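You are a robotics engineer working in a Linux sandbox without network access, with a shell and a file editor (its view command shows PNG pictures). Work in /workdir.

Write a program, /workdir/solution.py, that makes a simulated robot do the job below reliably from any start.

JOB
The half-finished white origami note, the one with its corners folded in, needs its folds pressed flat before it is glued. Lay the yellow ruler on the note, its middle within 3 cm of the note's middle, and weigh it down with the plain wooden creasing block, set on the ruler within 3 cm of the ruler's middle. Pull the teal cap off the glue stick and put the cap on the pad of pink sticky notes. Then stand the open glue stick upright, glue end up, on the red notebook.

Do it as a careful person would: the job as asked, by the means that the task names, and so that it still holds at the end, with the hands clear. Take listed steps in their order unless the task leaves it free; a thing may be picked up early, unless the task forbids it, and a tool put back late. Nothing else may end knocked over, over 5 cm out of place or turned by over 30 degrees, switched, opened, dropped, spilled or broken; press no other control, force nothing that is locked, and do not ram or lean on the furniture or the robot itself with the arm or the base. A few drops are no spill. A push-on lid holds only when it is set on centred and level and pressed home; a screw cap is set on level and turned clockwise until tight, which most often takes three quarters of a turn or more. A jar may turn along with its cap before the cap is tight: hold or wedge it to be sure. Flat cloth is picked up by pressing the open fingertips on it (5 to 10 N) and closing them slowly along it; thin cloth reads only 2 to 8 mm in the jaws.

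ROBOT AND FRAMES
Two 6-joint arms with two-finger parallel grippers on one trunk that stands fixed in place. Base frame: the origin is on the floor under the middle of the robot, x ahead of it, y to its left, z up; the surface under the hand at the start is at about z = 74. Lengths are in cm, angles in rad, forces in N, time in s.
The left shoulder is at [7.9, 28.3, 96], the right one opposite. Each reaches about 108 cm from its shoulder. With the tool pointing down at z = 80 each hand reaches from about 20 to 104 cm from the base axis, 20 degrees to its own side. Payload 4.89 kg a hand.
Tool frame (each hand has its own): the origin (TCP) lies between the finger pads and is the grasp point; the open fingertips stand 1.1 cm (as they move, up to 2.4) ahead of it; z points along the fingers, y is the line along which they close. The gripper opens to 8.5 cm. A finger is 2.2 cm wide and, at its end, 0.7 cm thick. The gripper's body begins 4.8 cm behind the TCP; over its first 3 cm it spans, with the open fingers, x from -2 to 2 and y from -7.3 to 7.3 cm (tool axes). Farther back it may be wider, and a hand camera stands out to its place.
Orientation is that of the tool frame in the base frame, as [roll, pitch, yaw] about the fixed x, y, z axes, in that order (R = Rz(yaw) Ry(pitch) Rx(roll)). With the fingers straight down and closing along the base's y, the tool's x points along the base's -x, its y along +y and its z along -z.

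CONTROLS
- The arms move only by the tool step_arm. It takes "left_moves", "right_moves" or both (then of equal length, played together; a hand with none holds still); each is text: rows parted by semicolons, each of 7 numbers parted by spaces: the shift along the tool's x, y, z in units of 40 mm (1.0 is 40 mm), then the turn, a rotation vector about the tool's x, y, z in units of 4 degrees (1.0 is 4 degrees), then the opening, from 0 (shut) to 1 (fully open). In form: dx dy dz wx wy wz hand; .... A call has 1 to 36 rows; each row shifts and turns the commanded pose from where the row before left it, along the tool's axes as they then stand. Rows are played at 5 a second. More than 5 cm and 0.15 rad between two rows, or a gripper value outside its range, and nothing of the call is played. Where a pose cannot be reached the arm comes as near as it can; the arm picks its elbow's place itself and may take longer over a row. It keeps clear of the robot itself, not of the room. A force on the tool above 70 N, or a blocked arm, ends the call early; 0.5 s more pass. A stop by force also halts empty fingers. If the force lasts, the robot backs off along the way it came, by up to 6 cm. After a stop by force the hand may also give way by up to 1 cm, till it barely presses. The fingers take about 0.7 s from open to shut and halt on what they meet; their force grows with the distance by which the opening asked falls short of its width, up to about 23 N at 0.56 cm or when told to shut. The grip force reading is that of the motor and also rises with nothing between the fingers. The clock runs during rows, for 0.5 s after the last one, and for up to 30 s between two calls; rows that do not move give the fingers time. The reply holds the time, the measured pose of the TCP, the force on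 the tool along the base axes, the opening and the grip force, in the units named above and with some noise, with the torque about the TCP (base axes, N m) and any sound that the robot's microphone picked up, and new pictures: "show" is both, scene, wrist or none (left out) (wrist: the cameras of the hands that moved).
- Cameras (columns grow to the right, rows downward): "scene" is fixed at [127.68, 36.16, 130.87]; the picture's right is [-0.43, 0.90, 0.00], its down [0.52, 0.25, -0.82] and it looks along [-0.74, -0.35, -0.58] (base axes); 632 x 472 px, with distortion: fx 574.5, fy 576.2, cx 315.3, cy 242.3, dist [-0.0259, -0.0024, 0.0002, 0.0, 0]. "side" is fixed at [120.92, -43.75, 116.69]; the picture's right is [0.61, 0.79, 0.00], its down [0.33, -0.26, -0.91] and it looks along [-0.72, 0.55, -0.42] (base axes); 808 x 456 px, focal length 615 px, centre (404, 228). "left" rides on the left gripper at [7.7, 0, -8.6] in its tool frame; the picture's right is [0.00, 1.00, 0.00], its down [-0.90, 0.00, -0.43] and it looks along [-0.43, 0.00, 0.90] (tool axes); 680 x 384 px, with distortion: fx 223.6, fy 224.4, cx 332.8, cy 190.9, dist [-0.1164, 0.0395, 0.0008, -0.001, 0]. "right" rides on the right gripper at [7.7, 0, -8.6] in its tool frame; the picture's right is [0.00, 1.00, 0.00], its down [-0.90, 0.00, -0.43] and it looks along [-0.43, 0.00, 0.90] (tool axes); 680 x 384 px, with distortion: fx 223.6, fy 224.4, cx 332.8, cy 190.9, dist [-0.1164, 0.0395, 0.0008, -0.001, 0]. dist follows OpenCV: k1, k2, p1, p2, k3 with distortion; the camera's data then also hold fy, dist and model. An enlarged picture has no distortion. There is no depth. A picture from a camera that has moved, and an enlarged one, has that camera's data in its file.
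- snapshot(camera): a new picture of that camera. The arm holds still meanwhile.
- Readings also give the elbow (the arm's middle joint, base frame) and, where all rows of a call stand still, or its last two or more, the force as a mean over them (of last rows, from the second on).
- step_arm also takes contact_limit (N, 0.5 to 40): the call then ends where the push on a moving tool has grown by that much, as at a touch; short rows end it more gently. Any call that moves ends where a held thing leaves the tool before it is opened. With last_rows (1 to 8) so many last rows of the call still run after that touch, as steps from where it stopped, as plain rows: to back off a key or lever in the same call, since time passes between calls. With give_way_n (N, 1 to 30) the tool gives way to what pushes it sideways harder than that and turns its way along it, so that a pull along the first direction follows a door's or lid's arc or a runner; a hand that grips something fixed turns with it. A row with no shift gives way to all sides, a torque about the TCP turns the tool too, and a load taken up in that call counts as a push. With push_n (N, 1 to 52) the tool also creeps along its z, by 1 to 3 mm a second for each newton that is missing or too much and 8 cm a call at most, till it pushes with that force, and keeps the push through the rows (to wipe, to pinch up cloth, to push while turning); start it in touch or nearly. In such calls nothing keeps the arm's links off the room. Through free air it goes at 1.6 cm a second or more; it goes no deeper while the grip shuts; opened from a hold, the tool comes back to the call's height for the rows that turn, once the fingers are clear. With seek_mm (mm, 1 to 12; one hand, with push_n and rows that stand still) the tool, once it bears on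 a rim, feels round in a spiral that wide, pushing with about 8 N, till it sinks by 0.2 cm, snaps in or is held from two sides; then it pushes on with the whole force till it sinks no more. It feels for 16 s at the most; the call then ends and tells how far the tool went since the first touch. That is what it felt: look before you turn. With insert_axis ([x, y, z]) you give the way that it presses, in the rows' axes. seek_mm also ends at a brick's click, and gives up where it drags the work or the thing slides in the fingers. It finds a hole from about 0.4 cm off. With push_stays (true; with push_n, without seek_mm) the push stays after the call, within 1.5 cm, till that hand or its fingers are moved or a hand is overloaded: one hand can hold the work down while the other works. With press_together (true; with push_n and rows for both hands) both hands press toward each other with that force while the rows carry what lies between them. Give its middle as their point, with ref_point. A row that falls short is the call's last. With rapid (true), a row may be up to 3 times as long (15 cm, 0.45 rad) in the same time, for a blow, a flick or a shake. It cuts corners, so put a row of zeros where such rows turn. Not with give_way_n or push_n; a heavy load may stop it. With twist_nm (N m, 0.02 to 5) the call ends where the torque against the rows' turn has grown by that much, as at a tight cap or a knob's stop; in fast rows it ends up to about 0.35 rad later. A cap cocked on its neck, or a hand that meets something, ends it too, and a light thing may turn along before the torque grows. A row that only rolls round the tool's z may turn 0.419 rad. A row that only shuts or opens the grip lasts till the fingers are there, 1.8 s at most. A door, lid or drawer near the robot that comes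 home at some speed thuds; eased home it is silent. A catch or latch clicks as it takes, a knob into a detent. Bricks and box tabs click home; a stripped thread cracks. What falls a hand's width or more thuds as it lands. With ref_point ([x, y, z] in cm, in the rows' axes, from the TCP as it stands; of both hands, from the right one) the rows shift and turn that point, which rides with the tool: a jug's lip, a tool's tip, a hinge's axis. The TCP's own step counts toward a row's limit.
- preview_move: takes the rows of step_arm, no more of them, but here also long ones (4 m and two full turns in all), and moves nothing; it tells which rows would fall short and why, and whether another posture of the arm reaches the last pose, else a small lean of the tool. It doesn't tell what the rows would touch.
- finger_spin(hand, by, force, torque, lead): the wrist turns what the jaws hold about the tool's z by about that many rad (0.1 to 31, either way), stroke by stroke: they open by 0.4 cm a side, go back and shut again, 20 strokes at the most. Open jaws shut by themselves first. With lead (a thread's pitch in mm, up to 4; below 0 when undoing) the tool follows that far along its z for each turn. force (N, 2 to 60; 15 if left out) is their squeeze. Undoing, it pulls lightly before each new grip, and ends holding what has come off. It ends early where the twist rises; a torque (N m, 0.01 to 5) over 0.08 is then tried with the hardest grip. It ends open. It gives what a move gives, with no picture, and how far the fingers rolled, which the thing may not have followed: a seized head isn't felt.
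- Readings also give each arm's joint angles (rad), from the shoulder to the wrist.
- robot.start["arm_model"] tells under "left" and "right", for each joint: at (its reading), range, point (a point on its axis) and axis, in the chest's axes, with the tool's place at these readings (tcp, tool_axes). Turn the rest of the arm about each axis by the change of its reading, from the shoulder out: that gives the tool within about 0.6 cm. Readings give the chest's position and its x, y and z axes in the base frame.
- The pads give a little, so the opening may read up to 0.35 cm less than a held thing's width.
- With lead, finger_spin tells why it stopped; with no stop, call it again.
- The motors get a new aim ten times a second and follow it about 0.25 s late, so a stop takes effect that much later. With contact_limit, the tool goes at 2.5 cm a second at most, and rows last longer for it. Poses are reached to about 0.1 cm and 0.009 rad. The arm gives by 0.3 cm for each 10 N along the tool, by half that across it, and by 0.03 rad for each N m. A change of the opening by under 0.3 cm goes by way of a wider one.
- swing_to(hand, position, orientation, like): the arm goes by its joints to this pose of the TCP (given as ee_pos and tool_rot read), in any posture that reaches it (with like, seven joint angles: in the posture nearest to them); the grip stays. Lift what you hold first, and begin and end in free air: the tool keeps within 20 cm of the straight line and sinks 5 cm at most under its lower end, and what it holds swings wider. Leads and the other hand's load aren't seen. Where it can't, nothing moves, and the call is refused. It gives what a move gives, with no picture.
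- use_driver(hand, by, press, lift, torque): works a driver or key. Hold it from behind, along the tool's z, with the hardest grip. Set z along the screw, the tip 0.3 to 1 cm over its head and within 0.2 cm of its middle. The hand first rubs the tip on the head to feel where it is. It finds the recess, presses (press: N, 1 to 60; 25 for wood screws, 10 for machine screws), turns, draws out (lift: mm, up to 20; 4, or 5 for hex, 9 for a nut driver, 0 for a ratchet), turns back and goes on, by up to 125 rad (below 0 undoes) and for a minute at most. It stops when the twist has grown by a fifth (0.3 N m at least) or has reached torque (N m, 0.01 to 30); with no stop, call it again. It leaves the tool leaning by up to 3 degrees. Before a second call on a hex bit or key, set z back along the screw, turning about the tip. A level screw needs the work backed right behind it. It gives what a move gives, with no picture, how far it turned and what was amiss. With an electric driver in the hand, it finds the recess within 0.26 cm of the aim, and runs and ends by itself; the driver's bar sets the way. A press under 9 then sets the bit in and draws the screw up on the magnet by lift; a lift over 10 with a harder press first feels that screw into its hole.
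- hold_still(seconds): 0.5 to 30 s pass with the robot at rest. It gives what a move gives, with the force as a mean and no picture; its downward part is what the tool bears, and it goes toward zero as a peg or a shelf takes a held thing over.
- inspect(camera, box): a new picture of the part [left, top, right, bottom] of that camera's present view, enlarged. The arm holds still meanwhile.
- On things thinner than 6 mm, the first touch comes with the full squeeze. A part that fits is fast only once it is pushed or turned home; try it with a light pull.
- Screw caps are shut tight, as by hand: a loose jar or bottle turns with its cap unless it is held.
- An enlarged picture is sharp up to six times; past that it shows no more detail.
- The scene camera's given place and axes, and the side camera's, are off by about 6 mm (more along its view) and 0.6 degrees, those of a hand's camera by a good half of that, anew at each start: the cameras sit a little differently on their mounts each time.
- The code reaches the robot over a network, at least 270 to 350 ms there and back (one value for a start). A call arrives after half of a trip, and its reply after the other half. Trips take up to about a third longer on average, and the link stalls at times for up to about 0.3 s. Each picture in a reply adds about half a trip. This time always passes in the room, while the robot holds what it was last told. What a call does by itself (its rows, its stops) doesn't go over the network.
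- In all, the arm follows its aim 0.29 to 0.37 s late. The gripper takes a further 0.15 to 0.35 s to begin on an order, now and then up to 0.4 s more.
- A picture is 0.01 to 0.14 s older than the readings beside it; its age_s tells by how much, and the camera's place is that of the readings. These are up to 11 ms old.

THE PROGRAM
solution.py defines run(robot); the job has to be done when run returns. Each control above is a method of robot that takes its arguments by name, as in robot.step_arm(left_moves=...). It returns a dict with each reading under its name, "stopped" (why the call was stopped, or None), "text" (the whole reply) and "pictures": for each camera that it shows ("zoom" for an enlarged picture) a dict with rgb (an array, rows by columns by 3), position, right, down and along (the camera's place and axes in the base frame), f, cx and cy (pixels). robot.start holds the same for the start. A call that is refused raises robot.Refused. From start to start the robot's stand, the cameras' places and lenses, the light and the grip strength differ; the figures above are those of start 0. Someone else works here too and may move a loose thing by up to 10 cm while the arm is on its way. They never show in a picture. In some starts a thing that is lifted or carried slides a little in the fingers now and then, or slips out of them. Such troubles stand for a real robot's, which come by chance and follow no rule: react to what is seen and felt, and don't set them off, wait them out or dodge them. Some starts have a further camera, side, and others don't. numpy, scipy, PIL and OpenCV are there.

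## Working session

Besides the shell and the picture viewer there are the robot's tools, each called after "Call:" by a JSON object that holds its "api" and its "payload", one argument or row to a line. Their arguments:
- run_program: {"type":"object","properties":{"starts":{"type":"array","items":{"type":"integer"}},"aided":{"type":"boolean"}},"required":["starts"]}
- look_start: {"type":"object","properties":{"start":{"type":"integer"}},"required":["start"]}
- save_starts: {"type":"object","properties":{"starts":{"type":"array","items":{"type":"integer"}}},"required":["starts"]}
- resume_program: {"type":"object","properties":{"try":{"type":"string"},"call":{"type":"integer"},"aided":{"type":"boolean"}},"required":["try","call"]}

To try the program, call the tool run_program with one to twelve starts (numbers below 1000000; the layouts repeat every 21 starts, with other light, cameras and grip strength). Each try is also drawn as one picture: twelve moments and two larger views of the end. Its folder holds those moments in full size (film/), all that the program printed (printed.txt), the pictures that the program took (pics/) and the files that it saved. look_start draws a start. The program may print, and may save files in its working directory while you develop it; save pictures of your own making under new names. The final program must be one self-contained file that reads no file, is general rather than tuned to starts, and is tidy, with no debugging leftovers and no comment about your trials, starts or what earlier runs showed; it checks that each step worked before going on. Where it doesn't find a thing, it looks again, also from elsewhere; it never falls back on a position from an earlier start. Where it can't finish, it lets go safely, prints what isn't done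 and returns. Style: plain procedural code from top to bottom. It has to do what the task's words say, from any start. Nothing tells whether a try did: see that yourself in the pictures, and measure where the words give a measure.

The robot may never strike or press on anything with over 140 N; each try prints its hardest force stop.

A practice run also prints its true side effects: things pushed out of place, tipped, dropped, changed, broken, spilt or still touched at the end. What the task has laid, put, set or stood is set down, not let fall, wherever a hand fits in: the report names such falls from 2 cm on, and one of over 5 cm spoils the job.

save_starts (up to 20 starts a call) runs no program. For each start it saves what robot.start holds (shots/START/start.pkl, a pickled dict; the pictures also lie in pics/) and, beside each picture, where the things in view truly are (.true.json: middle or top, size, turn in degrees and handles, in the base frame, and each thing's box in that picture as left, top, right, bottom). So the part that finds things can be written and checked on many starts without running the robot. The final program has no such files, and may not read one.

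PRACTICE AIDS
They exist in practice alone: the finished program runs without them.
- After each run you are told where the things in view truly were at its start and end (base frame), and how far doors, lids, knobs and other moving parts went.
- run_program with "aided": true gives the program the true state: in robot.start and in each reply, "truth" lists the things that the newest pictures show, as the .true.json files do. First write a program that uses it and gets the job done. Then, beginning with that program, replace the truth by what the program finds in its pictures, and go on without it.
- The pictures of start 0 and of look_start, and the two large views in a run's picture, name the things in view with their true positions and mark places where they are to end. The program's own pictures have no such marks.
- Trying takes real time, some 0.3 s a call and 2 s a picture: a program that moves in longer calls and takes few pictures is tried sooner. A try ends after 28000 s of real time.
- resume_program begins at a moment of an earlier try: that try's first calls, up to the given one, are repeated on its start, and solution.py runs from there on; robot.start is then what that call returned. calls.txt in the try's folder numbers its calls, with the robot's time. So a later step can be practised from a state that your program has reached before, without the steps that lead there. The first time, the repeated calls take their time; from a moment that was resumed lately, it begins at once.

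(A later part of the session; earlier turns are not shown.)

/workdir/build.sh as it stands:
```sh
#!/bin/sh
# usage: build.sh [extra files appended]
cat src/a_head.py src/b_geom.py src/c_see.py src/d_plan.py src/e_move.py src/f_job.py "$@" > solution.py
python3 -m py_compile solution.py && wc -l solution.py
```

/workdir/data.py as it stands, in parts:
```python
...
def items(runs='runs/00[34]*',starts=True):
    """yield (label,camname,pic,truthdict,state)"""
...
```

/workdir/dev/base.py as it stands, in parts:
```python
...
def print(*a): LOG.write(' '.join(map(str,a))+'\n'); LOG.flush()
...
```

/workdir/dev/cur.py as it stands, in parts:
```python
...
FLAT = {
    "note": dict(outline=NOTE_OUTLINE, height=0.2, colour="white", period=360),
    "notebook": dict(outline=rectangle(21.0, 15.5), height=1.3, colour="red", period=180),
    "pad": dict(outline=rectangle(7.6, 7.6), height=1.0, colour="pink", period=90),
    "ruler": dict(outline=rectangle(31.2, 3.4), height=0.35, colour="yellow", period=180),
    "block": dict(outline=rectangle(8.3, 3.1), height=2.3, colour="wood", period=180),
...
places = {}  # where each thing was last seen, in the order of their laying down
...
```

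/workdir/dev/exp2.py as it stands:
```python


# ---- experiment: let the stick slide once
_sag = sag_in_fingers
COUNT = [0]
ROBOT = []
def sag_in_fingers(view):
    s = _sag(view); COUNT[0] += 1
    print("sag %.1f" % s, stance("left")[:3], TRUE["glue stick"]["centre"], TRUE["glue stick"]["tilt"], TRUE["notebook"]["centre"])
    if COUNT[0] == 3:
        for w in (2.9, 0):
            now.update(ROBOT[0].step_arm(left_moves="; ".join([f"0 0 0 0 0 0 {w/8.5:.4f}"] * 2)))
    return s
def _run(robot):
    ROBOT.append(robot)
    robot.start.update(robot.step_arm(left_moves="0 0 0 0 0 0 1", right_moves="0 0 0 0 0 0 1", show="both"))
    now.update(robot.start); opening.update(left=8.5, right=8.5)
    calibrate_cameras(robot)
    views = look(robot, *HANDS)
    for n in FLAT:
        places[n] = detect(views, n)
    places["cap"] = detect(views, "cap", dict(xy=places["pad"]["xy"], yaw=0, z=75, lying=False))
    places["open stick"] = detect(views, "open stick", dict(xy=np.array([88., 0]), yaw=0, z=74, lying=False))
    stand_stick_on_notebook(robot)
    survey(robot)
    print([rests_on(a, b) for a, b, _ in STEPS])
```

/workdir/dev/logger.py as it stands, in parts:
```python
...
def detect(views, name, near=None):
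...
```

```bash
cd /workdir; python3 - <<'E'
s=open('dev/exp2.py').read()
s=s.replace('''    for n in FLAT:
        places[n] = detect(views, n)
''','''    for n in FLAT:
        p = detect(views, n) if n != "block" else None
        places[n] = p or dict(xy=np.array([75.9,-21.9]), yaw=121, z=74.55, camera="right")
''')
open('dev/exp2.py','w').write(s)
E
./build.sh dev/logger.py dev/exp2.py; cat runs/038_start75/log.txt | head -30; sed -n 85,110p runs/031_start75/calls.txt | cut -c1-160
```

```text
1275 solution.py
  1 t314.8 L1 [ 74.01  26.14 101.87  -0.03   0.11] w8.50 F[-0.4, 0.2, 0.3] R1 [ 79.9  -12.15 101.71  -0.09   0.29] w8.49 F[-0.9, -0.8, -0.1] both  
  2 t316.8 L1 [ 74.01  26.14 101.87  -0.03   0.11] w8.50 F[-0.2, 0.1, 0.0] R1 [ 79.9  -12.15 101.72  -0.09   0.29] w8.49 F[-0.8, -0.3, 0.2] both  
  3 t318.8 L1 [ 74.01  26.14 101.87  -0.03   0.11] w8.50 F[-0.9, -0.3, 0.7] R1 [ 79.9  -12.15 101.72  -0.09   0.29] w8.49 F[-0.3, 0.5, 1.1] both  
DET 3 note glob [ 76.59 -22.38] z74.0 yaw 121  right s0.59 b1.21 TRUE [ 76.64 -22.27  74.1 ] yaw None tilt None err 0.12 6.1s
DET 3 notebook glob [81.63 18.35] z74.0 yaw 0  left s0.78 b1.21 TRUE [82.  18.  74.6] yaw -90.0 tilt 0 err 0.51 2.5s
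DET 3 pad glob [ 95.24 -13.21] z74.0 yaw 1  right s0.67 b1.12 TRUE [ 95.  -13.   74.5] yaw -90.0 tilt 0 err 0.32 0.8s
DET 3 ruler glob [ 76.11 -22.1 ] z74.2 yaw 120  left s0.57 b0.59 TRUE [ 76.3 -21.9  74.2] yaw -59.0 tilt 0 err 0.28 3.2s
DET 3 block glob None TRUE [ 75.9 -21.9  75.6] yaw -59.0 tilt 0 1.2s
Traceback (most recent call last):
  File "solution.py", line 1246, in run
    _run(Proxy(robot))
    ~~~~^^^^^^^^^^^^^^
  File "solution.py", line 1270, in _run
    places["cap"] = detect(views, "cap", dict(xy=places["pad"]["xy"], yaw=0, z=75, lying=False))
                    ~~~~~~^^^^^^^^^^^^^^^^^^^^^^^^^^^^^^^^^^^^^^^^^^^^^^^^^^^^^^^^^^^^^^^^^^^^^^
  File "solution.py", line 1227, in detect
    t0 = time.process_time(); p = _detect(views, name, near); t = TRUE.get(TNAME[name])
                                  ~~~~~~~^^^^^^^^^^^^^^^^^^^
  File "solution.py", line 555, in detect
    by_view = [sorted(sightings(view, name, near), key=lambda place: -place["score"]) for view in views]
                      ~~~~~~~~~^^^^^^^^^^^^^^^^^^
  File "solution.py", line 540, in sightings
    for guess in (flat_guesses if name in FLAT else round_guesses)(view, name, near):
                 ~~~~~~~~~~~~~~~~~~~~~~~~~~~~~~~~~~~~~~~~~~~~~~~~~^^^^^^^^^^^^^^^^^^
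  File "solution.py", line 525, in round_guesses
    standing.append(dict(xy=near["xy"], yaw=0.0, z=support_z(name, near["xy"]), lying=False))
                                                   ~~~~~~~~~^^^^^^^^^^^^^^^^^^
  File "solution.py", line 229, in support_z
    if other in FLAT and depth_inside(other, xy) > 0], default=DESK_Z)
                         ~~~~~~~~~~~~^^^^^^^^^^^
85 287.9 s step_arm
86 293.5 s step_arm
87 296.3 s step_arm
88 298.8 s step_arm
89 301.6 s step_arm
90 304.2 s step_arm
91 305.8 s step_arm
92 310.2 s step_arm
93 312.4 s step_arm
94 315.0 s step_arm
95 316.2 s step_arm
96 341.2 s step_arm
97 343.0 s step_arm
98 346.0 s step_arm
99 347.6 s step_arm
100 348.8 s step_arm
101 349.9 s step_arm
102 354.8 s step_arm
103 356.0 s step_arm
104 360.5 s step_arm
105 365.1 s step_arm
106 366.2 s step_arm
107 371.5 s step_arm
108 373.6 s step_arm
109 375.9 s step_arm
110 379.6 s step_arm
```

Call:
{"api": "resume_program", "payload": {
  "try": "031_start75",
  "call": 94,
  "aided": true
}}

```text
start 75: the program ran to its end; ended at 413 s after 43 calls; force stops 0; side effects: none; picture: runs/039_start75/film.png
truly, at the start (base frame, cm): ruler middle [60.5, 18.9, 74.1], turned -90.0 degrees; folded note middle [77.1, -22.0, 74.4]; creasing block middle [75.0, 2.0, 75.2], turned -90.0 degrees; glue stick middle [88.0, 0.0, 78.5], turned -90.0 degrees; notebook middle [82.0, 18.0, 74.6], turned -90.0 degrees; glue stick cap middle [88.0, 0.0, 82.2], turned -90.0 degrees; origami square middle [65.5, 57.0, 74.0]
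truly, at the end (base frame, cm): ruler middle [76.3, -21.9, 74.2], turned -59.0 degrees; folded note middle [77.1, -22.0, 74.1]; creasing block middle [75.9, -21.9, 75.6], turned -59.0 degrees; glue stick middle [81.7, 18.4, 79.8], turned -86.0 degrees; notebook middle [82.0, 18.0, 74.6], turned -90.0 degrees; glue stick cap middle [95.1, -13.0, 76.5], turned -160.0 degrees; sticky notes middle [95.0, -13.0, 74.5], turned -90.0 degrees; hole punch lever middle [104.8, 30.0, 79.5], turned to -0.0 degrees (shut 0.0, open 27.0); pencil middle [102.9, -36.1, 82.7], turned -89.0 degrees; colored pencil middle [102.9, -36.9, 82.6], turned -90.0 degrees; colored pencil middle [102.9, -37.7, 82.7], turned -91.0 degrees; pencil pot middle [101.0, -36.9, 78.8], turned -90.0 degrees; hole punch middle [103.7, 29.9, 76.2], turned -84.0 degrees; embosser lever middle [104.4, 44.4, 78.8], turned to -0.0 degrees (shut 0.0, open 18.0); origami square middle [65.5, 57.0, 74.0]; origami square middle [83.0, 58.5, 74.0]
truly, parts that move: hole punch lever turns from 0 (shut) to 27 (open) degrees: -0 at the start, -0 to -0 on the way, -0 at the end; embosser lever turns from 0 (shut) to 18 (open) degrees: -0 at the start, -0 to -0 on the way, -0 at the end; crayon case lid turns from 0 (shut) to 115 (open) degrees: -0 at the start, -0 to -0 on the way, -0 at the end; pencil sharpener crank turns from 0 (shut) to 360 (open) degrees: 0 at the start, 0 to 0 on the way, 0 at the end
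[18] sag -0.0 [87.13  0.53 80.95] [87.8, 0.0, 82.1] 0 [82.0, 18.0, 74.6]
[20] sag -0.0 [86.29  3.13 81.  ] [87.0, 2.7, 82.1] 0 [82.0, 18.0, 74.6]
[22] sag -0.0 [85.45  5.56 80.88] [86.1, 5.1, 82.0] 0 [82.0, 18.0, 74.6]
[26] sag 3.4 [84.65  8.26 80.88] [85.3, 7.8, 78.5] 0 [82.0, 18.0, 74.6]
[28] sag -0.0 [84.63  8.42 84.12] [85.3, 8.0, 81.7] 0 [82.0, 18.0, 74.6]
[30] sag -0.0 [83.8  10.94 84.39] [84.4, 10.5, 82.0] 0 [82.0, 18.0, 74.6]
[32] sag -0.0 [82.8  13.49 84.38] [83.5, 13.0, 82.0] 0 [82.0, 18.0, 74.6]
[34] sag -0.0 [81.85 15.97 84.28] [82.5, 15.5, 81.9] 0 [82.0, 18.0, 74.6]
[43] [True, True, True, True]
```

```bash
cd /workdir; ./build.sh; awk 'length>120' solution.py | wc -l; python3 -m pyflakes solution.py 2>&1 | head; cmp solution.py dev/cur.py && echo same; cp solution.py dev/final_v5.py
```

```text
1191 solution.py
0
python3.13: No module named pyflakes
same
```

Call:
{"api": "run_program", "payload": {
  "starts": [76,77,78,79,80,81,82,83,84,85,86,87],
  "aided": false
}}

```text
start 76: the program ran to its end; ended at 423 s after 150 calls; force stops 0; side effects: none; picture: runs/040_start76/film.png
truly, at the start (base frame, cm): ruler middle [65.5, 18.9, 74.1], turned -90.0 degrees; folded note middle [82.1, -22.0, 74.4]; creasing block middle [80.0, 2.0, 75.2], turned -90.0 degrees; glue stick middle [93.0, 0.0, 78.5], turned -90.0 degrees; notebook middle [87.0, 18.0, 74.6], turned -90.0 degrees; origami square middle [70.5, 57.0, 74.0]
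truly, at the end (base frame, cm): ruler middle [81.7, -22.2, 74.2], turned -59.0 degrees; folded note middle [82.0, -22.1, 74.1]; creasing block middle [81.5, -22.5, 75.6], turned -60.0 degrees; glue stick middle [86.8, 18.2, 79.8], turned -116.0 degrees; notebook middle [87.0, 18.0, 74.6], turned -90.0 degrees; glue stick cap middle [100.0, -13.3, 76.5], turned 169.0 degrees; sticky notes middle [100.0, -13.0, 74.5], turned -90.0 degrees; pencil middle [107.9, -36.1, 82.7], turned -89.0 degrees; origami square middle [70.5, 57.0, 74.0]; hole punch lever middle [109.8, 30.0, 79.5], turned to -0.0 degrees (shut 0.0, open 27.0); colored pencil middle [107.9, -37.7, 82.7], turned -91.0 degrees; pencil pot middle [106.0, -36.9, 78.8], turned -90.0 degrees; hole punch middle [108.7, 29.9, 76.2], turned -84.0 degrees
truly, parts that move: hole punch lever turns from 0 (shut) to 27 (open) degrees: -0 at the start, -0 to -0 on the way, -0 at the end; crayon case lid turns from 0 (shut) to 115 (open) degrees: -0 at the start, -0 to -0 on the way, -0 at the end; embosser lever turns from 0 (shut) to 18 (open) degrees: -0 at the start, -0 to -0 on the way, -0 at the end; pencil sharpener crank turns from 0 (shut) to 360 (open) degrees: 0 at the start, 0 to 0 on the way, 0 at the end
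All done.

start 77: the program ran to its end; ended at 421 s after 155 calls; force stops 0; side effects: none; picture: runs/040_start77/film.png
truly, at the start (base frame, cm): ruler middle [65.5, 23.9, 74.1], turned -90.0 degrees; folded note middle [82.1, -17.0, 74.4]; creasing block middle [80.0, 7.0, 75.2], turned -90.0 degrees; glue stick middle [93.0, 5.0, 78.5], turned -90.0 degrees; notebook middle [87.0, 23.0, 74.6], turned -90.0 degrees; glue stick cap middle [93.0, 5.0, 82.2], turned -90.0 degrees; origami square middle [70.5, 62.0, 74.0]; sticky notes middle [100.0, -8.0, 74.5], turned -90.0 degrees; pencil pot middle [106.0, -31.9, 78.8], turned -90.0 degrees
truly, at the end (base frame, cm): ruler middle [81.5, -16.7, 74.2], turned -61.0 degrees; folded note middle [82.1, -17.0, 74.1]; creasing block middle [81.0, -16.7, 75.6], turned -60.0 degrees; glue stick middle [87.1, 22.4, 79.8], turned -109.0 degrees; notebook middle [87.0, 23.0, 74.6], turned -90.0 degrees; glue stick cap middle [99.6, -8.1, 76.5], turned 171.0 degrees; sticky notes middle [100.0, -8.0, 74.5], turned -90.0 degrees; pencil middle [107.9, -31.1, 82.7], turned -89.0 degrees; colored pencil middle [107.9, -32.7, 82.7], turned -91.0 degrees; pencil pot middle [106.0, -31.9, 78.8], turned -90.0 degrees; hole punch lever middle [109.8, 35.0, 79.5], turned to -0.0 degrees (shut 0.0, open 27.0)
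truly, parts that move: hole punch lever turns from 0 (shut) to 27 (open) degrees: -0 at the start, -0 to -0 on the way, -0 at the end; crayon case lid turns from 0 (shut) to 115 (open) degrees: -0 at the start, -0 to -0 on the way, -0 at the end; embosser lever turns from 0 (shut) to 18 (open) degrees: -0 at the start, -0 to -0 on the way, -0 at the end; pencil sharpener crank turns from 0 (shut) to 360 (open) degrees: 0 at the start, 0 to 0 on the way, 0 at the end
All done.

start 78: the program ran to its end; ended at 469 s after 168 calls; force stops 0; side effects: none; picture: runs/040_start78/film.png
truly, at the start (base frame, cm): ruler middle [65.5, 18.9, 74.1], turned -90.0 degrees; folded note middle [82.1, -22.0, 74.4]; creasing block middle [80.0, 2.0, 75.2], turned -90.0 degrees; glue stick middle [93.0, 0.0, 78.5], turned -90.0 degrees; notebook middle [87.0, 18.0, 74.6], turned -90.0 degrees; origami square middle [70.5, 57.0, 74.0]; origami square middle [88.0, 58.5, 74.0]
truly, at the end (base frame, cm): ruler middle [81.8, -22.0, 74.2], turned -60.0 degrees; folded note middle [82.1, -22.0, 74.1]; creasing block middle [81.9, -22.4, 75.6], turned -59.0 degrees; glue stick middle [86.8, 17.3, 79.8], turned -120.0 degrees; notebook middle [87.0, 18.0, 74.6], turned -90.0 degrees; glue stick cap middle [100.2, -13.0, 76.5], turned 170.0 degrees; sticky notes middle [100.0, -13.0, 74.5], turned -90.0 degrees; pencil middle [107.9, -36.0, 82.7], turned -89.0 degrees; origami square middle [70.5, 57.0, 74.0]; hole punch lever middle [109.8, 30.0, 79.5], turned to -0.0 degrees (shut 0.0, open 27.0); colored pencil middle [107.9, -37.7, 82.7], turned -91.0 degrees; pencil pot middle [106.1, -36.9, 78.8], turned -90.0 degrees
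truly, parts that move: hole punch lever turns from 0 (shut) to 27 (open) degrees: -0 at the start, -0 to -0 on the way, -0 at the end; crayon case lid turns from 0 (shut) to 115 (open) degrees: -0 at the start, -0 to -0 on the way, -0 at the end; embosser lever turns from 0 (shut) to 18 (open) degrees: -0 at the start, -0 to -0 on the way, -0 at the end; pencil sharpener crank turns from 0 (shut) to 360 (open) degrees: 0 at the start, 0 to 0 on the way, 0 at the end
Trouble: the ruler has been moved
All done.

start 79: the program ran to its end; ended at 425 s after 151 calls; force stops 0; side effects: none; picture: runs/040_start79/film.png
truly, at the start (base frame, cm): ruler middle [65.5, 23.9, 74.1], turned -90.0 degrees; folded note middle [82.1, -17.0, 74.4]; creasing block middle [80.0, 7.0, 75.2], turned -90.0 degrees; glue stick middle [93.0, 5.0, 78.5], turned -90.0 degrees; notebook middle [87.0, 23.0, 74.6], turned -90.0 degrees; glue stick cap middle [93.0, 5.0, 82.2], turned -90.0 degrees; origami square middle [70.5, 62.0, 74.0]
truly, at the end (base frame, cm): ruler middle [81.1, -16.9, 74.2], turned -60.0 degrees; folded note middle [82.1, -17.0, 74.1]; creasing block middle [80.1, -16.8, 75.6], turned -60.0 degrees; glue stick middle [87.3, 21.8, 79.8], turned -122.0 degrees; notebook middle [87.0, 23.0, 74.6], turned -90.0 degrees; glue stick cap middle [99.1, -8.6, 76.5], turned 168.0 degrees; sticky notes middle [100.0, -8.0, 74.5], turned -90.0 degrees; pencil middle [107.9, -31.1, 82.7], turned -89.0 degrees; colored pencil middle [107.9, -31.9, 82.6], turned -90.0 degrees; colored pencil middle [107.9, -32.7, 82.7], turned -91.0 degrees; pencil pot middle [106.0, -31.9, 78.8], turned -90.0 degrees; hole punch lever middle [109.8,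 35.0, 79.5], turned to -0.0 degrees (shut 0.0, open 27.0)
truly, parts that move: hole punch lever turns from 0 (shut) to 27 (open) degrees: -0 at the start, -0 to -0 on the way, -0 at the end; crayon case lid turns from 0 (shut) to 115 (open) degrees: -0 at the start, -0 to -0 on the way, -0 at the end; embosser lever turns from 0 (shut) to 18 (open) degrees: -0 at the start, -0 to -0 on the way, -0 at the end; pencil sharpener crank turns from 0 (shut) to 360 (open) degrees: 0 at the start, 0 to 0 on the way, 0 at the end
All done.

start 80: the program ran to its end; ended at 401 s after 151 calls; force stops 0; side effects: none; picture: runs/040_start80/film.png
truly, at the start (base frame, cm): ruler middle [65.5, 18.9, 74.1], turned -90.0 degrees; folded note middle [82.1, -22.0, 74.4]; creasing block middle [80.0, 2.0, 75.2], turned -90.0 degrees; glue stick middle [93.0, 0.0, 78.5], turned -90.0 degrees; notebook middle [87.0, 18.0, 74.6], turned -90.0 degrees; glue stick cap middle [93.0, 0.0, 82.2], turned -90.0 degrees; origami square middle [70.5, 57.0, 74.0]; sticky notes middle [100.0, -13.0, 74.5], turned -90.0 degrees; pencil middle [107.9, -36.1, 82.7], turned -89.0 degrees; colored pencil middle [107.9, -36.9, 82.6], turned -90.0 degrees; colored pencil middle [107.9, -37.7, 82.7], turned -91.0 degrees; pencil pot middle [106.0, -36.9, 78.8], turned -90.0 degrees
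truly, at the end (base frame, cm): ruler middle [81.8, -22.0, 74.2], turned -59.0 degrees; folded note middle [82.1, -22.0, 74.1]; creasing block middle [81.4, -22.1, 75.6], turned -59.0 degrees; glue stick middle [87.3, 17.5, 79.8], turned -120.0 degrees; notebook middle [87.0, 18.0, 74.6], turned -90.0 degrees; glue stick cap middle [99.9, -13.3, 76.5], turned 170.0 degrees; sticky notes middle [100.0, -13.0, 74.5], turned -90.0 degrees; pencil middle [107.9, -36.1, 82.7], turned -89.0 degrees; origami square middle [70.5, 57.0, 74.0]; hole punch lever middle [109.8, 30.0, 79.5], turned to -0.0 degrees (shut 0.0, open 27.0); colored pencil middle [107.9, -37.7, 82.7], turned -91.0 degrees; pencil pot middle [106.0, -36.9, 78.8], turned -90.0 degrees; hole punch middle [108.7, 29.9, 76.2], turned -84.0 degrees
truly, parts that move: hole punch lever turns from 0 (shut) to 27 (open) degrees: -0 at the start, -0 to -0 on the way, -0 at the end; crayon case lid turns from 0 (shut) to 115 (open) degrees: -0 at the start, -0 to -0 on the way, -0 at the end; embosser lever turns from 0 (shut) to 18 (open) degrees: -0 at the start, -0 to -0 on the way, -0 at the end; pencil sharpener crank turns from 0 (shut) to 360 (open) degrees: 0 at the start, 0 to 0 on the way, 0 at the end
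All done.

start 81: the program ran to its end; ended at 413 s after 160 calls; force stops 0; side effects: none; picture: runs/040_start81/film.png
truly, at the start (base frame, cm): ruler middle [65.5, 23.9, 74.1], turned -90.0 degrees; folded note middle [82.1, -17.0, 74.4]; creasing block middle [80.0, 7.0, 75.2], turned -90.0 degrees; glue stick middle [93.0, 5.0, 78.5], turned -90.0 degrees; notebook middle [87.0, 23.0, 74.6], turned -90.0 degrees; glue stick cap middle [93.0, 5.0, 82.2], turned -90.0 degrees; origami square middle [70.5, 62.0, 74.0]; sticky notes middle [100.0, -8.0, 74.5], turned -90.0 degrees
truly, at the end (base frame, cm): ruler middle [81.5, -16.9, 74.2], turned -58.0 degrees; folded note middle [82.0, -17.1, 74.1]; creasing block middle [80.9, -16.9, 75.6], turned -59.0 degrees; glue stick middle [87.1, 21.9, 79.8], turned -120.0 degrees; notebook middle [87.0, 23.0, 74.6], turned -90.0 degrees; glue stick cap middle [99.7, -8.3, 76.5], turned 170.0 degrees; sticky notes middle [100.0, -8.0, 74.5], turned -90.0 degrees; pencil middle [107.9, -31.1, 82.7], turned -89.0 degrees; colored pencil middle [107.9, -32.7, 82.7], turned -91.0 degrees; pencil pot middle [106.0, -31.9, 78.8], turned -90.0 degrees; hole punch lever middle [109.8, 35.0, 79.5], turned to -0.0 degrees (shut 0.0, open 27.0)
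truly, parts that move: hole punch lever turns from 0 (shut) to 27 (open) degrees: -0 at the start, -0 to -0 on the way, -0 at the end; crayon case lid turns from 0 (shut) to 115 (open) degrees: -0 at the start, -0 to -0 on the way, -0 at the end; embosser lever turns from 0 (shut) to 18 (open) degrees: -0 at the start, -0 to -0 on the way, -0 at the end; pencil sharpener crank turns from 0 (shut) to 360 (open) degrees: 0 at the start, 0 to 0 on the way, 0 at the end
All done.

start 82: the program ran to its end; ended at 479 s after 175 calls; force stops 0; side effects: none; picture: runs/040_start82/film.png
truly, at the start (base frame, cm): ruler middle [65.5, 23.9, 74.1], turned -90.0 degrees; folded note middle [82.1, -17.0, 74.4]; creasing block middle [80.0, 7.0, 75.2], turned -90.0 degrees; glue stick middle [93.0, 5.0, 78.5], turned -90.0 degrees; notebook middle [87.0, 23.0, 74.6], turned -90.0 degrees; origami square middle [70.5, 62.0, 74.0]
truly, at the end (base frame, cm): ruler middle [81.6, -16.9, 74.2], turned -59.0 degrees; folded note middle [82.1, -16.9, 74.1]; creasing block middle [81.0, -16.8, 75.6], turned -58.0 degrees; glue stick middle [86.8, 22.2, 79.8], turned -119.0 degrees; notebook middle [87.0, 23.0, 74.6], turned -90.0 degrees; glue stick cap middle [99.6, -8.4, 76.5], turned 170.0 degrees; sticky notes middle [100.0, -8.0, 74.5], turned -90.0 degrees; pencil middle [107.9, -31.1, 82.7], turned -89.0 degrees; colored pencil middle [107.9, -31.9, 82.6], turned -90.0 degrees; colored pencil middle [107.9, -32.7, 82.7], turned -91.0 degrees; pencil pot middle [106.0, -31.9, 78.8], turned -90.0 degrees; hole punch lever middle [109.8, 35.0, 79.5], turned to -0.0 degrees (shut 0.0, open 27.0)
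truly, parts that move: hole punch lever turns from 0 (shut) to 27 (open) degrees: -0 at the start, -0 to -0 on the way, -0 at the end; crayon case lid turns from 0 (shut) to 115 (open) degrees: -0 at the start, -0 to -0 on the way, -0 at the end; embosser lever turns from 0 (shut) to 18 (open) degrees: -0 at the start, -0 to -0 on the way, -0 at the end; pencil sharpener crank turns from 0 (shut) to 360 (open) degrees: 0 at the start, 0 to 0 on the way, 0 at the end
Trouble: the fingers missed the block
All done.

start 83: the program ran to its end; ended at 414 s after 158 calls; force stops 0; side effects: none; picture: runs/040_start83/film.png
truly, at the start (base frame, cm): ruler middle [65.5, 23.9, 74.1], turned -90.0 degrees; folded note middle [82.1, -17.0, 74.4]; creasing block middle [80.0, 7.0, 75.2], turned -90.0 degrees; glue stick middle [93.0, 5.0, 78.5], turned -90.0 degrees; notebook middle [87.0, 23.0, 74.6], turned -90.0 degrees
truly, at the end (base frame, cm): ruler middle [81.5, -16.8, 74.2], turned -61.0 degrees; folded note middle [82.1, -17.0, 74.1]; creasing block middle [80.9, -16.7, 75.6], turned -60.0 degrees; glue stick middle [86.9, 22.5, 79.8], turned -120.0 degrees; notebook middle [87.0, 23.0, 74.6], turned -90.0 degrees; glue stick cap middle [99.9, -8.1, 76.5], turned 169.0 degrees; sticky notes middle [100.0, -8.0, 74.5], turned -90.0 degrees; pencil middle [107.9, -31.1, 82.7], turned -89.0 degrees; colored pencil middle [107.9, -31.9, 82.6], turned -90.0 degrees; colored pencil middle [107.9, -32.7, 82.7], turned -91.0 degrees; pencil pot middle [106.0, -31.9, 78.8], turned -90.0 degrees; hole punch lever middle [109.8, 35.0, 79.5], turned to -0.0 degrees (shut 0.0, open 27.0)
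truly, parts that move: hole punch lever turns from 0 (shut) to 27 (open) degrees: -0 at the start, -0 to -0 on the way, -0 at the end; crayon case lid turns from 0 (shut) to 115 (open) degrees: -0 at the start, -0 to -0 on the way, -0 at the end; embosser lever turns from 0 (shut) to 18 (open) degrees: -0 at the start, -0 to -0 on the way, -0 at the end; pencil sharpener crank turns from 0 (shut) to 360 (open) degrees: 0 at the start, 0 to 0 on the way, 0 at the end
All done.

start 84: the program ran to its end; ended at 399 s after 144 calls; force stops 0; side effects: none; picture: runs/040_start84/film.png
truly, at the start (base frame, cm): ruler middle [60.5, 18.9, 74.1], turned -90.0 degrees; folded note middle [77.1, -22.0, 74.4]; creasing block middle [75.0, 2.0, 75.2], turned -90.0 degrees; glue stick middle [88.0, 0.0, 78.5], turned -90.0 degrees; notebook middle [82.0, 18.0, 74.6], turned -90.0 degrees; origami square middle [65.5, 57.0, 74.0]; origami square middle [83.0, 58.5, 74.0]; glue stick cap middle [88.0, 0.0, 82.2], turned -90.0 degrees; embosser lever middle [104.4, 44.4, 78.8], turned to -0.0 degrees (shut 0.0, open 18.0); hole punch lever middle [104.8, 30.0, 79.5], turned to -0.0 degrees (shut 0.0, open 27.0); sticky notes middle [95.0, -13.0, 74.5], turned -90.0 degrees; star embosser middle [104.0, 44.5, 75.7], turned -98.0 degrees; pencil sharpener crank middle [104.0, 55.1, 79.1], turned to 0.0 degrees (shut 0.0, open 360.0); hole punch middle [103.7, 29.9, 76.2], turned -84.0 degrees; pencil middle [102.9, -36.1, 82.7], turned -89.0 degrees; colored pencil middle [102.9, -36.9, 82.6], turned -90.0 degrees
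truly, at the end (base frame, cm): ruler middle [76.5, -22.0, 74.2], turned -59.0 degrees; folded note middle [77.1, -22.0, 74.1]; creasing block middle [76.2, -22.2, 75.6], turned -59.0 degrees; glue stick middle [81.7, 18.1, 79.8], turned -90.0 degrees; notebook middle [82.0, 18.0, 74.6], turned -90.0 degrees; glue stick cap middle [95.1, -13.1, 76.5], turned -161.0 degrees; sticky notes middle [95.0, -13.0, 74.5], turned -90.0 degrees; hole punch lever middle [104.8, 30.0, 79.5], turned to -0.0 degrees (shut 0.0, open 27.0); pencil middle [102.9, -36.1, 82.7], turned -89.0 degrees; colored pencil middle [102.9, -37.7, 82.7], turned -91.0 degrees; pencil pot middle [101.0, -36.9, 78.8], turned -90.0 degrees; hole punch middle [103.7, 29.9, 76.2], turned -84.0 degrees; embosser lever middle [104.4, 44.4, 78.8], turned to -0.0 degrees (shut 0.0, open 18.0); origami square middle [65.5, 57.0, 74.0]; origami square middle [83.0, 58.5, 74.0]; star embosser middle [104.0, 44.5, 75.7], turned -98.0 degrees
truly, parts that move: embosser lever turns from 0 (shut) to 18 (open) degrees: -0 at the start, -0 to -0 on the way, -0 at the end; hole punch lever turns from 0 (shut) to 27 (open) degrees: -0 at the start, -0 to -0 on the way, -0 at the end; pencil sharpener crank turns from 0 (shut) to 360 (open) degrees: 0 at the start, 0 to 0 on the way, 0 at the end; crayon case lid turns from 0 (shut) to 115 (open) degrees: -0 at the start, -0 to -0 on the way, -0 at the end
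Trouble: the ruler slipped from the fingers
All done.

start 85: the program ran to its end; ended at 472 s after 171 calls; force stops 0; side effects: none; picture: runs/040_start85/film.png
truly, at the start (base frame, cm): ruler middle [65.5, 18.9, 74.1], turned -90.0 degrees; folded note middle [82.1, -22.0, 74.4]; creasing block middle [80.0, 2.0, 75.2], turned -90.0 degrees; glue stick middle [93.0, 0.0, 78.5], turned -90.0 degrees; notebook middle [87.0, 18.0, 74.6], turned -90.0 degrees
truly, at the end (base frame, cm): ruler middle [82.0, -22.4, 74.2], turned -60.0 degrees; folded note middle [82.1, -22.0, 74.1]; creasing block middle [81.5, -22.5, 75.6], turned -60.0 degrees; glue stick middle [87.1, 17.3, 79.8], turned -120.0 degrees; notebook middle [87.0, 18.0, 74.6], turned -90.0 degrees; glue stick cap middle [99.9, -13.1, 76.5], turned 171.0 degrees; sticky notes middle [100.0, -13.0, 74.5], turned -90.0 degrees; pencil middle [107.9, -36.1, 82.7], turned -89.0 degrees; origami square middle [70.5, 57.0, 74.0]; colored pencil middle [107.9, -36.9, 82.6], turned -90.0 degrees; hole punch lever middle [109.8, 30.0, 79.5], turned to -0.0 degrees (shut 0.0, open 27.0); colored pencil middle [107.9, -37.7, 82.7], turned -91.0 degrees; pencil pot middle [106.0, -36.9, 78.8], turned -90.0 degrees
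truly, parts that move: hole punch lever turns from 0 (shut) to 27 (open) degrees: -0 at the start, -0 to -0 on the way, -0 at the end; crayon case lid turns from 0 (shut) to 115 (open) degrees: -0 at the start, -0 to -0 on the way, -0 at the end; embosser lever turns from 0 (shut) to 18 (open) degrees: -0 at the start, -0 to -0 on the way, -0 at the end; pencil sharpener crank turns from 0 (shut) to 360 (open) degrees: 0 at the start, 0 to 0 on the way, 0 at the end
All done.

start 86: the program ran to its end; ended at 405 s after 155 calls; force stops 0; side effects: none; picture: runs/040_start86/film.png
truly, at the start (base frame, cm): ruler middle [65.5, 23.9, 74.1], turned -90.0 degrees; folded note middle [82.1, -17.0, 74.4]; creasing block middle [80.0, 7.0, 75.2], turned -90.0 degrees; glue stick middle [93.0, 5.0, 78.5], turned -90.0 degrees; notebook middle [87.0, 23.0, 74.6], turned -90.0 degrees; origami square middle [70.5, 62.0, 74.0]; glue stick cap middle [93.0, 5.0, 82.2], turned -90.0 degrees
truly, at the end (base frame, cm): ruler middle [81.5, -16.7, 74.2], turned -59.0 degrees; folded note middle [82.1, -17.0, 74.1]; creasing block middle [81.0, -16.6, 75.6], turned -59.0 degrees; glue stick middle [86.8, 22.4, 79.8], turned -120.0 degrees; notebook middle [87.0, 23.0, 74.6], turned -90.0 degrees; glue stick cap middle [99.7, -7.8, 76.5], turned 170.0 degrees; sticky notes middle [100.0, -8.0, 74.5], turned -90.0 degrees; pencil middle [107.9, -31.1, 82.7], turned -89.0 degrees; colored pencil middle [107.9, -31.9, 82.6], turned -90.0 degrees; colored pencil middle [107.9, -32.7, 82.7], turned -91.0 degrees; pencil pot middle [106.0, -31.9, 78.8], turned -90.0 degrees; hole punch lever middle [109.8, 35.0, 79.5], turned to -0.0 degrees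 (shut 0.0, open 27.0)
truly, parts that move: hole punch lever turns from 0 (shut) to 27 (open) degrees: -0 at the start, -0 to -0 on the way, -0 at the end; crayon case lid turns from 0 (shut) to 115 (open) degrees: -0 at the start, -0 to -0 on the way, -0 at the end; embosser lever turns from 0 (shut) to 18 (open) degrees: -0 at the start, -0 to -0 on the way, -0 at the end; pencil sharpener crank turns from 0 (shut) to 360 (open) degrees: 0 at the start, 0 to 0 on the way, 0 at the end
All done.

start 87: the program ran to its end; ended at 384 s after 139 calls; force stops 0; side effects: none; picture: runs/040_start87/film.png
truly, at the start (base frame, cm): ruler middle [60.5, 18.9, 74.1], turned -90.0 degrees; folded note middle [77.1, -22.0, 74.4]; creasing block middle [75.0, 2.0, 75.2], turned -90.0 degrees; glue stick middle [88.0, 0.0, 78.5], turned -90.0 degrees; notebook middle [82.0, 18.0, 74.6], turned -90.0 degrees; origami square middle [65.5, 57.0, 74.0]
truly, at the end (base frame, cm): ruler middle [76.6, -21.9, 74.2], turned -59.0 degrees; folded note middle [77.0, -22.1, 74.1]; creasing block middle [76.3, -22.0, 75.6], turned -59.0 degrees; glue stick middle [81.8, 17.9, 79.8], turned -90.0 degrees; notebook middle [82.0, 18.0, 74.6], turned -90.0 degrees; glue stick cap middle [94.6, -13.2, 76.5], turned -159.0 degrees; sticky notes middle [95.0, -13.0, 74.5], turned -90.0 degrees; hole punch lever middle [104.8, 30.0, 79.5], turned to -0.0 degrees (shut 0.0, open 27.0); pencil middle [102.9, -36.1, 82.7], turned -89.0 degrees; colored pencil middle [102.9, -37.7, 82.7], turned -91.0 degrees; pencil pot middle [101.0, -36.9, 78.8], turned -90.0 degrees; hole punch middle [103.7, 29.9, 76.2], turned -84.0 degrees; embosser lever middle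 [104.4, 44.4, 78.8], turned to -0.0 degrees (shut 0.0, open 18.0); origami square middle [65.5, 57.0, 74.0]; origami square middle [83.0, 58.5, 74.0]; star embosser middle [104.0, 44.5, 75.7], turned -98.0 degrees
truly, parts that move: hole punch lever turns from 0 (shut) to 27 (open) degrees: -0 at the start, -0 to -0 on the way, -0 at the end; embosser lever turns from 0 (shut) to 18 (open) degrees: -0 at the start, -0 to -0 on the way, -0 at the end; crayon case lid turns from 0 (shut) to 115 (open) degrees: -0 at the start, -0 to -0 on the way, -0 at the end; pencil sharpener crank turns from 0 (shut) to 360 (open) degrees: 0 at the start, 0 to 0 on the way, 0 at the end
Trouble: the ruler has been moved
All done.
```

```bash
cd /workdir; cmp solution.py dev/final_v5.py && echo same; ls runs/040_start84; python3 - <<'E'
import numpy as np
# ruler, note, block, stick, notebook, cap, pad (true end positions as reported)
R={76:[(81.7,-22.2),(82.0,-22.1),(81.5,-22.5),(86.8,18.2),(87,18),(100.0,-13.3),(100,-13)],
77:[(81.5,-16.7),(82.1,-17),(81.0,-16.7),(87.1,22.4),(87,23),(99.6,-8.1),(100,-8)],
78:[(81.8,-22),(82.1,-22),(81.9,-22.4),(86.8,17.3),(87,18),(100.2,-13),(100,-13)],
79:[(81.1,-16.9),(82.1,-17),(80.1,-16.8),(87.3,21.8),(87,23),(99.1,-8.6),(100,-8)],
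80:[(81.8,-22),(82.1,-22),(81.4,-22.1),(87.3,17.5),(87,18),(99.9,-13.3),(100,-13)],
81:[(81.5,-16.9),(82.0,-17.1),(80.9,-16.9),(87.1,21.9),(87,23),(99.7,-8.3),(100,-8)],
82:[(81.6,-16.9),(82.1,-16.9),(81.0,-16.8),(86.8,22.2),(87,23),(99.6,-8.4),(100,-8)],
83:[(81.5,-16.8),(82.1,-17),(80.9,-16.7),(86.9,22.5),(87,23),(99.9,-8.1),(100,-8)],
84:[(76.5,-22),(77.1,-22),(76.2,-22.2),(81.7,18.1),(82,18),(95.1,-13.1),(95,-13)],
85:[(82.0,-22.4),(82.1,-22),(81.5,-22.5),(87.1,17.3),(87,18),(99.9,-13.1),(100,-13)],
86:[(81.5,-16.7),(82.1,-17),(81.0,-16.6),(86.8,22.4),(87,23),(99.7,-7.8),(100,-8)],
87:[(76.6,-21.9),(77.0,-22.1),(76.3,-22),(81.8,17.9),(82,18),(94.6,-13.2),(95,-13)]}
for s,v in R.items():
    v=np.array(v); d=lambda a,b: round(float(np.linalg.norm(v[a]-v[b])),1)
    print(s,'ruler-note',d(0,1),'block-ruler',d(2,0),'stick-notebook',d(3,4),'cap-pad',d(5,6))
E
```

```text
same
calls.txt
film
film.png
pics
printed.txt
solution.py
76 ruler-note 0.3 block-ruler 0.4 stick-notebook 0.3 cap-pad 0.3
77 ruler-note 0.7 block-ruler 0.5 stick-notebook 0.6 cap-pad 0.4
78 ruler-note 0.3 block-ruler 0.4 stick-notebook 0.7 cap-pad 0.2
79 ruler-note 1.0 block-ruler 1.0 stick-notebook 1.2 cap-pad 1.1
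80 ruler-note 0.3 block-ruler 0.4 stick-notebook 0.6 cap-pad 0.3
81 ruler-note 0.5 block-ruler 0.6 stick-notebook 1.1 cap-pad 0.4
82 ruler-note 0.5 block-ruler 0.6 stick-notebook 0.8 cap-pad 0.6
83 ruler-note 0.6 block-ruler 0.6 stick-notebook 0.5 cap-pad 0.1
84 ruler-note 0.6 block-ruler 0.4 stick-notebook 0.3 cap-pad 0.1
85 ruler-note 0.4 block-ruler 0.5 stick-notebook 0.7 cap-pad 0.1
86 ruler-note 0.7 block-ruler 0.5 stick-notebook 0.6 cap-pad 0.4
87 ruler-note 0.4 block-ruler 0.3 stick-notebook 0.2 cap-pad 0.4
```

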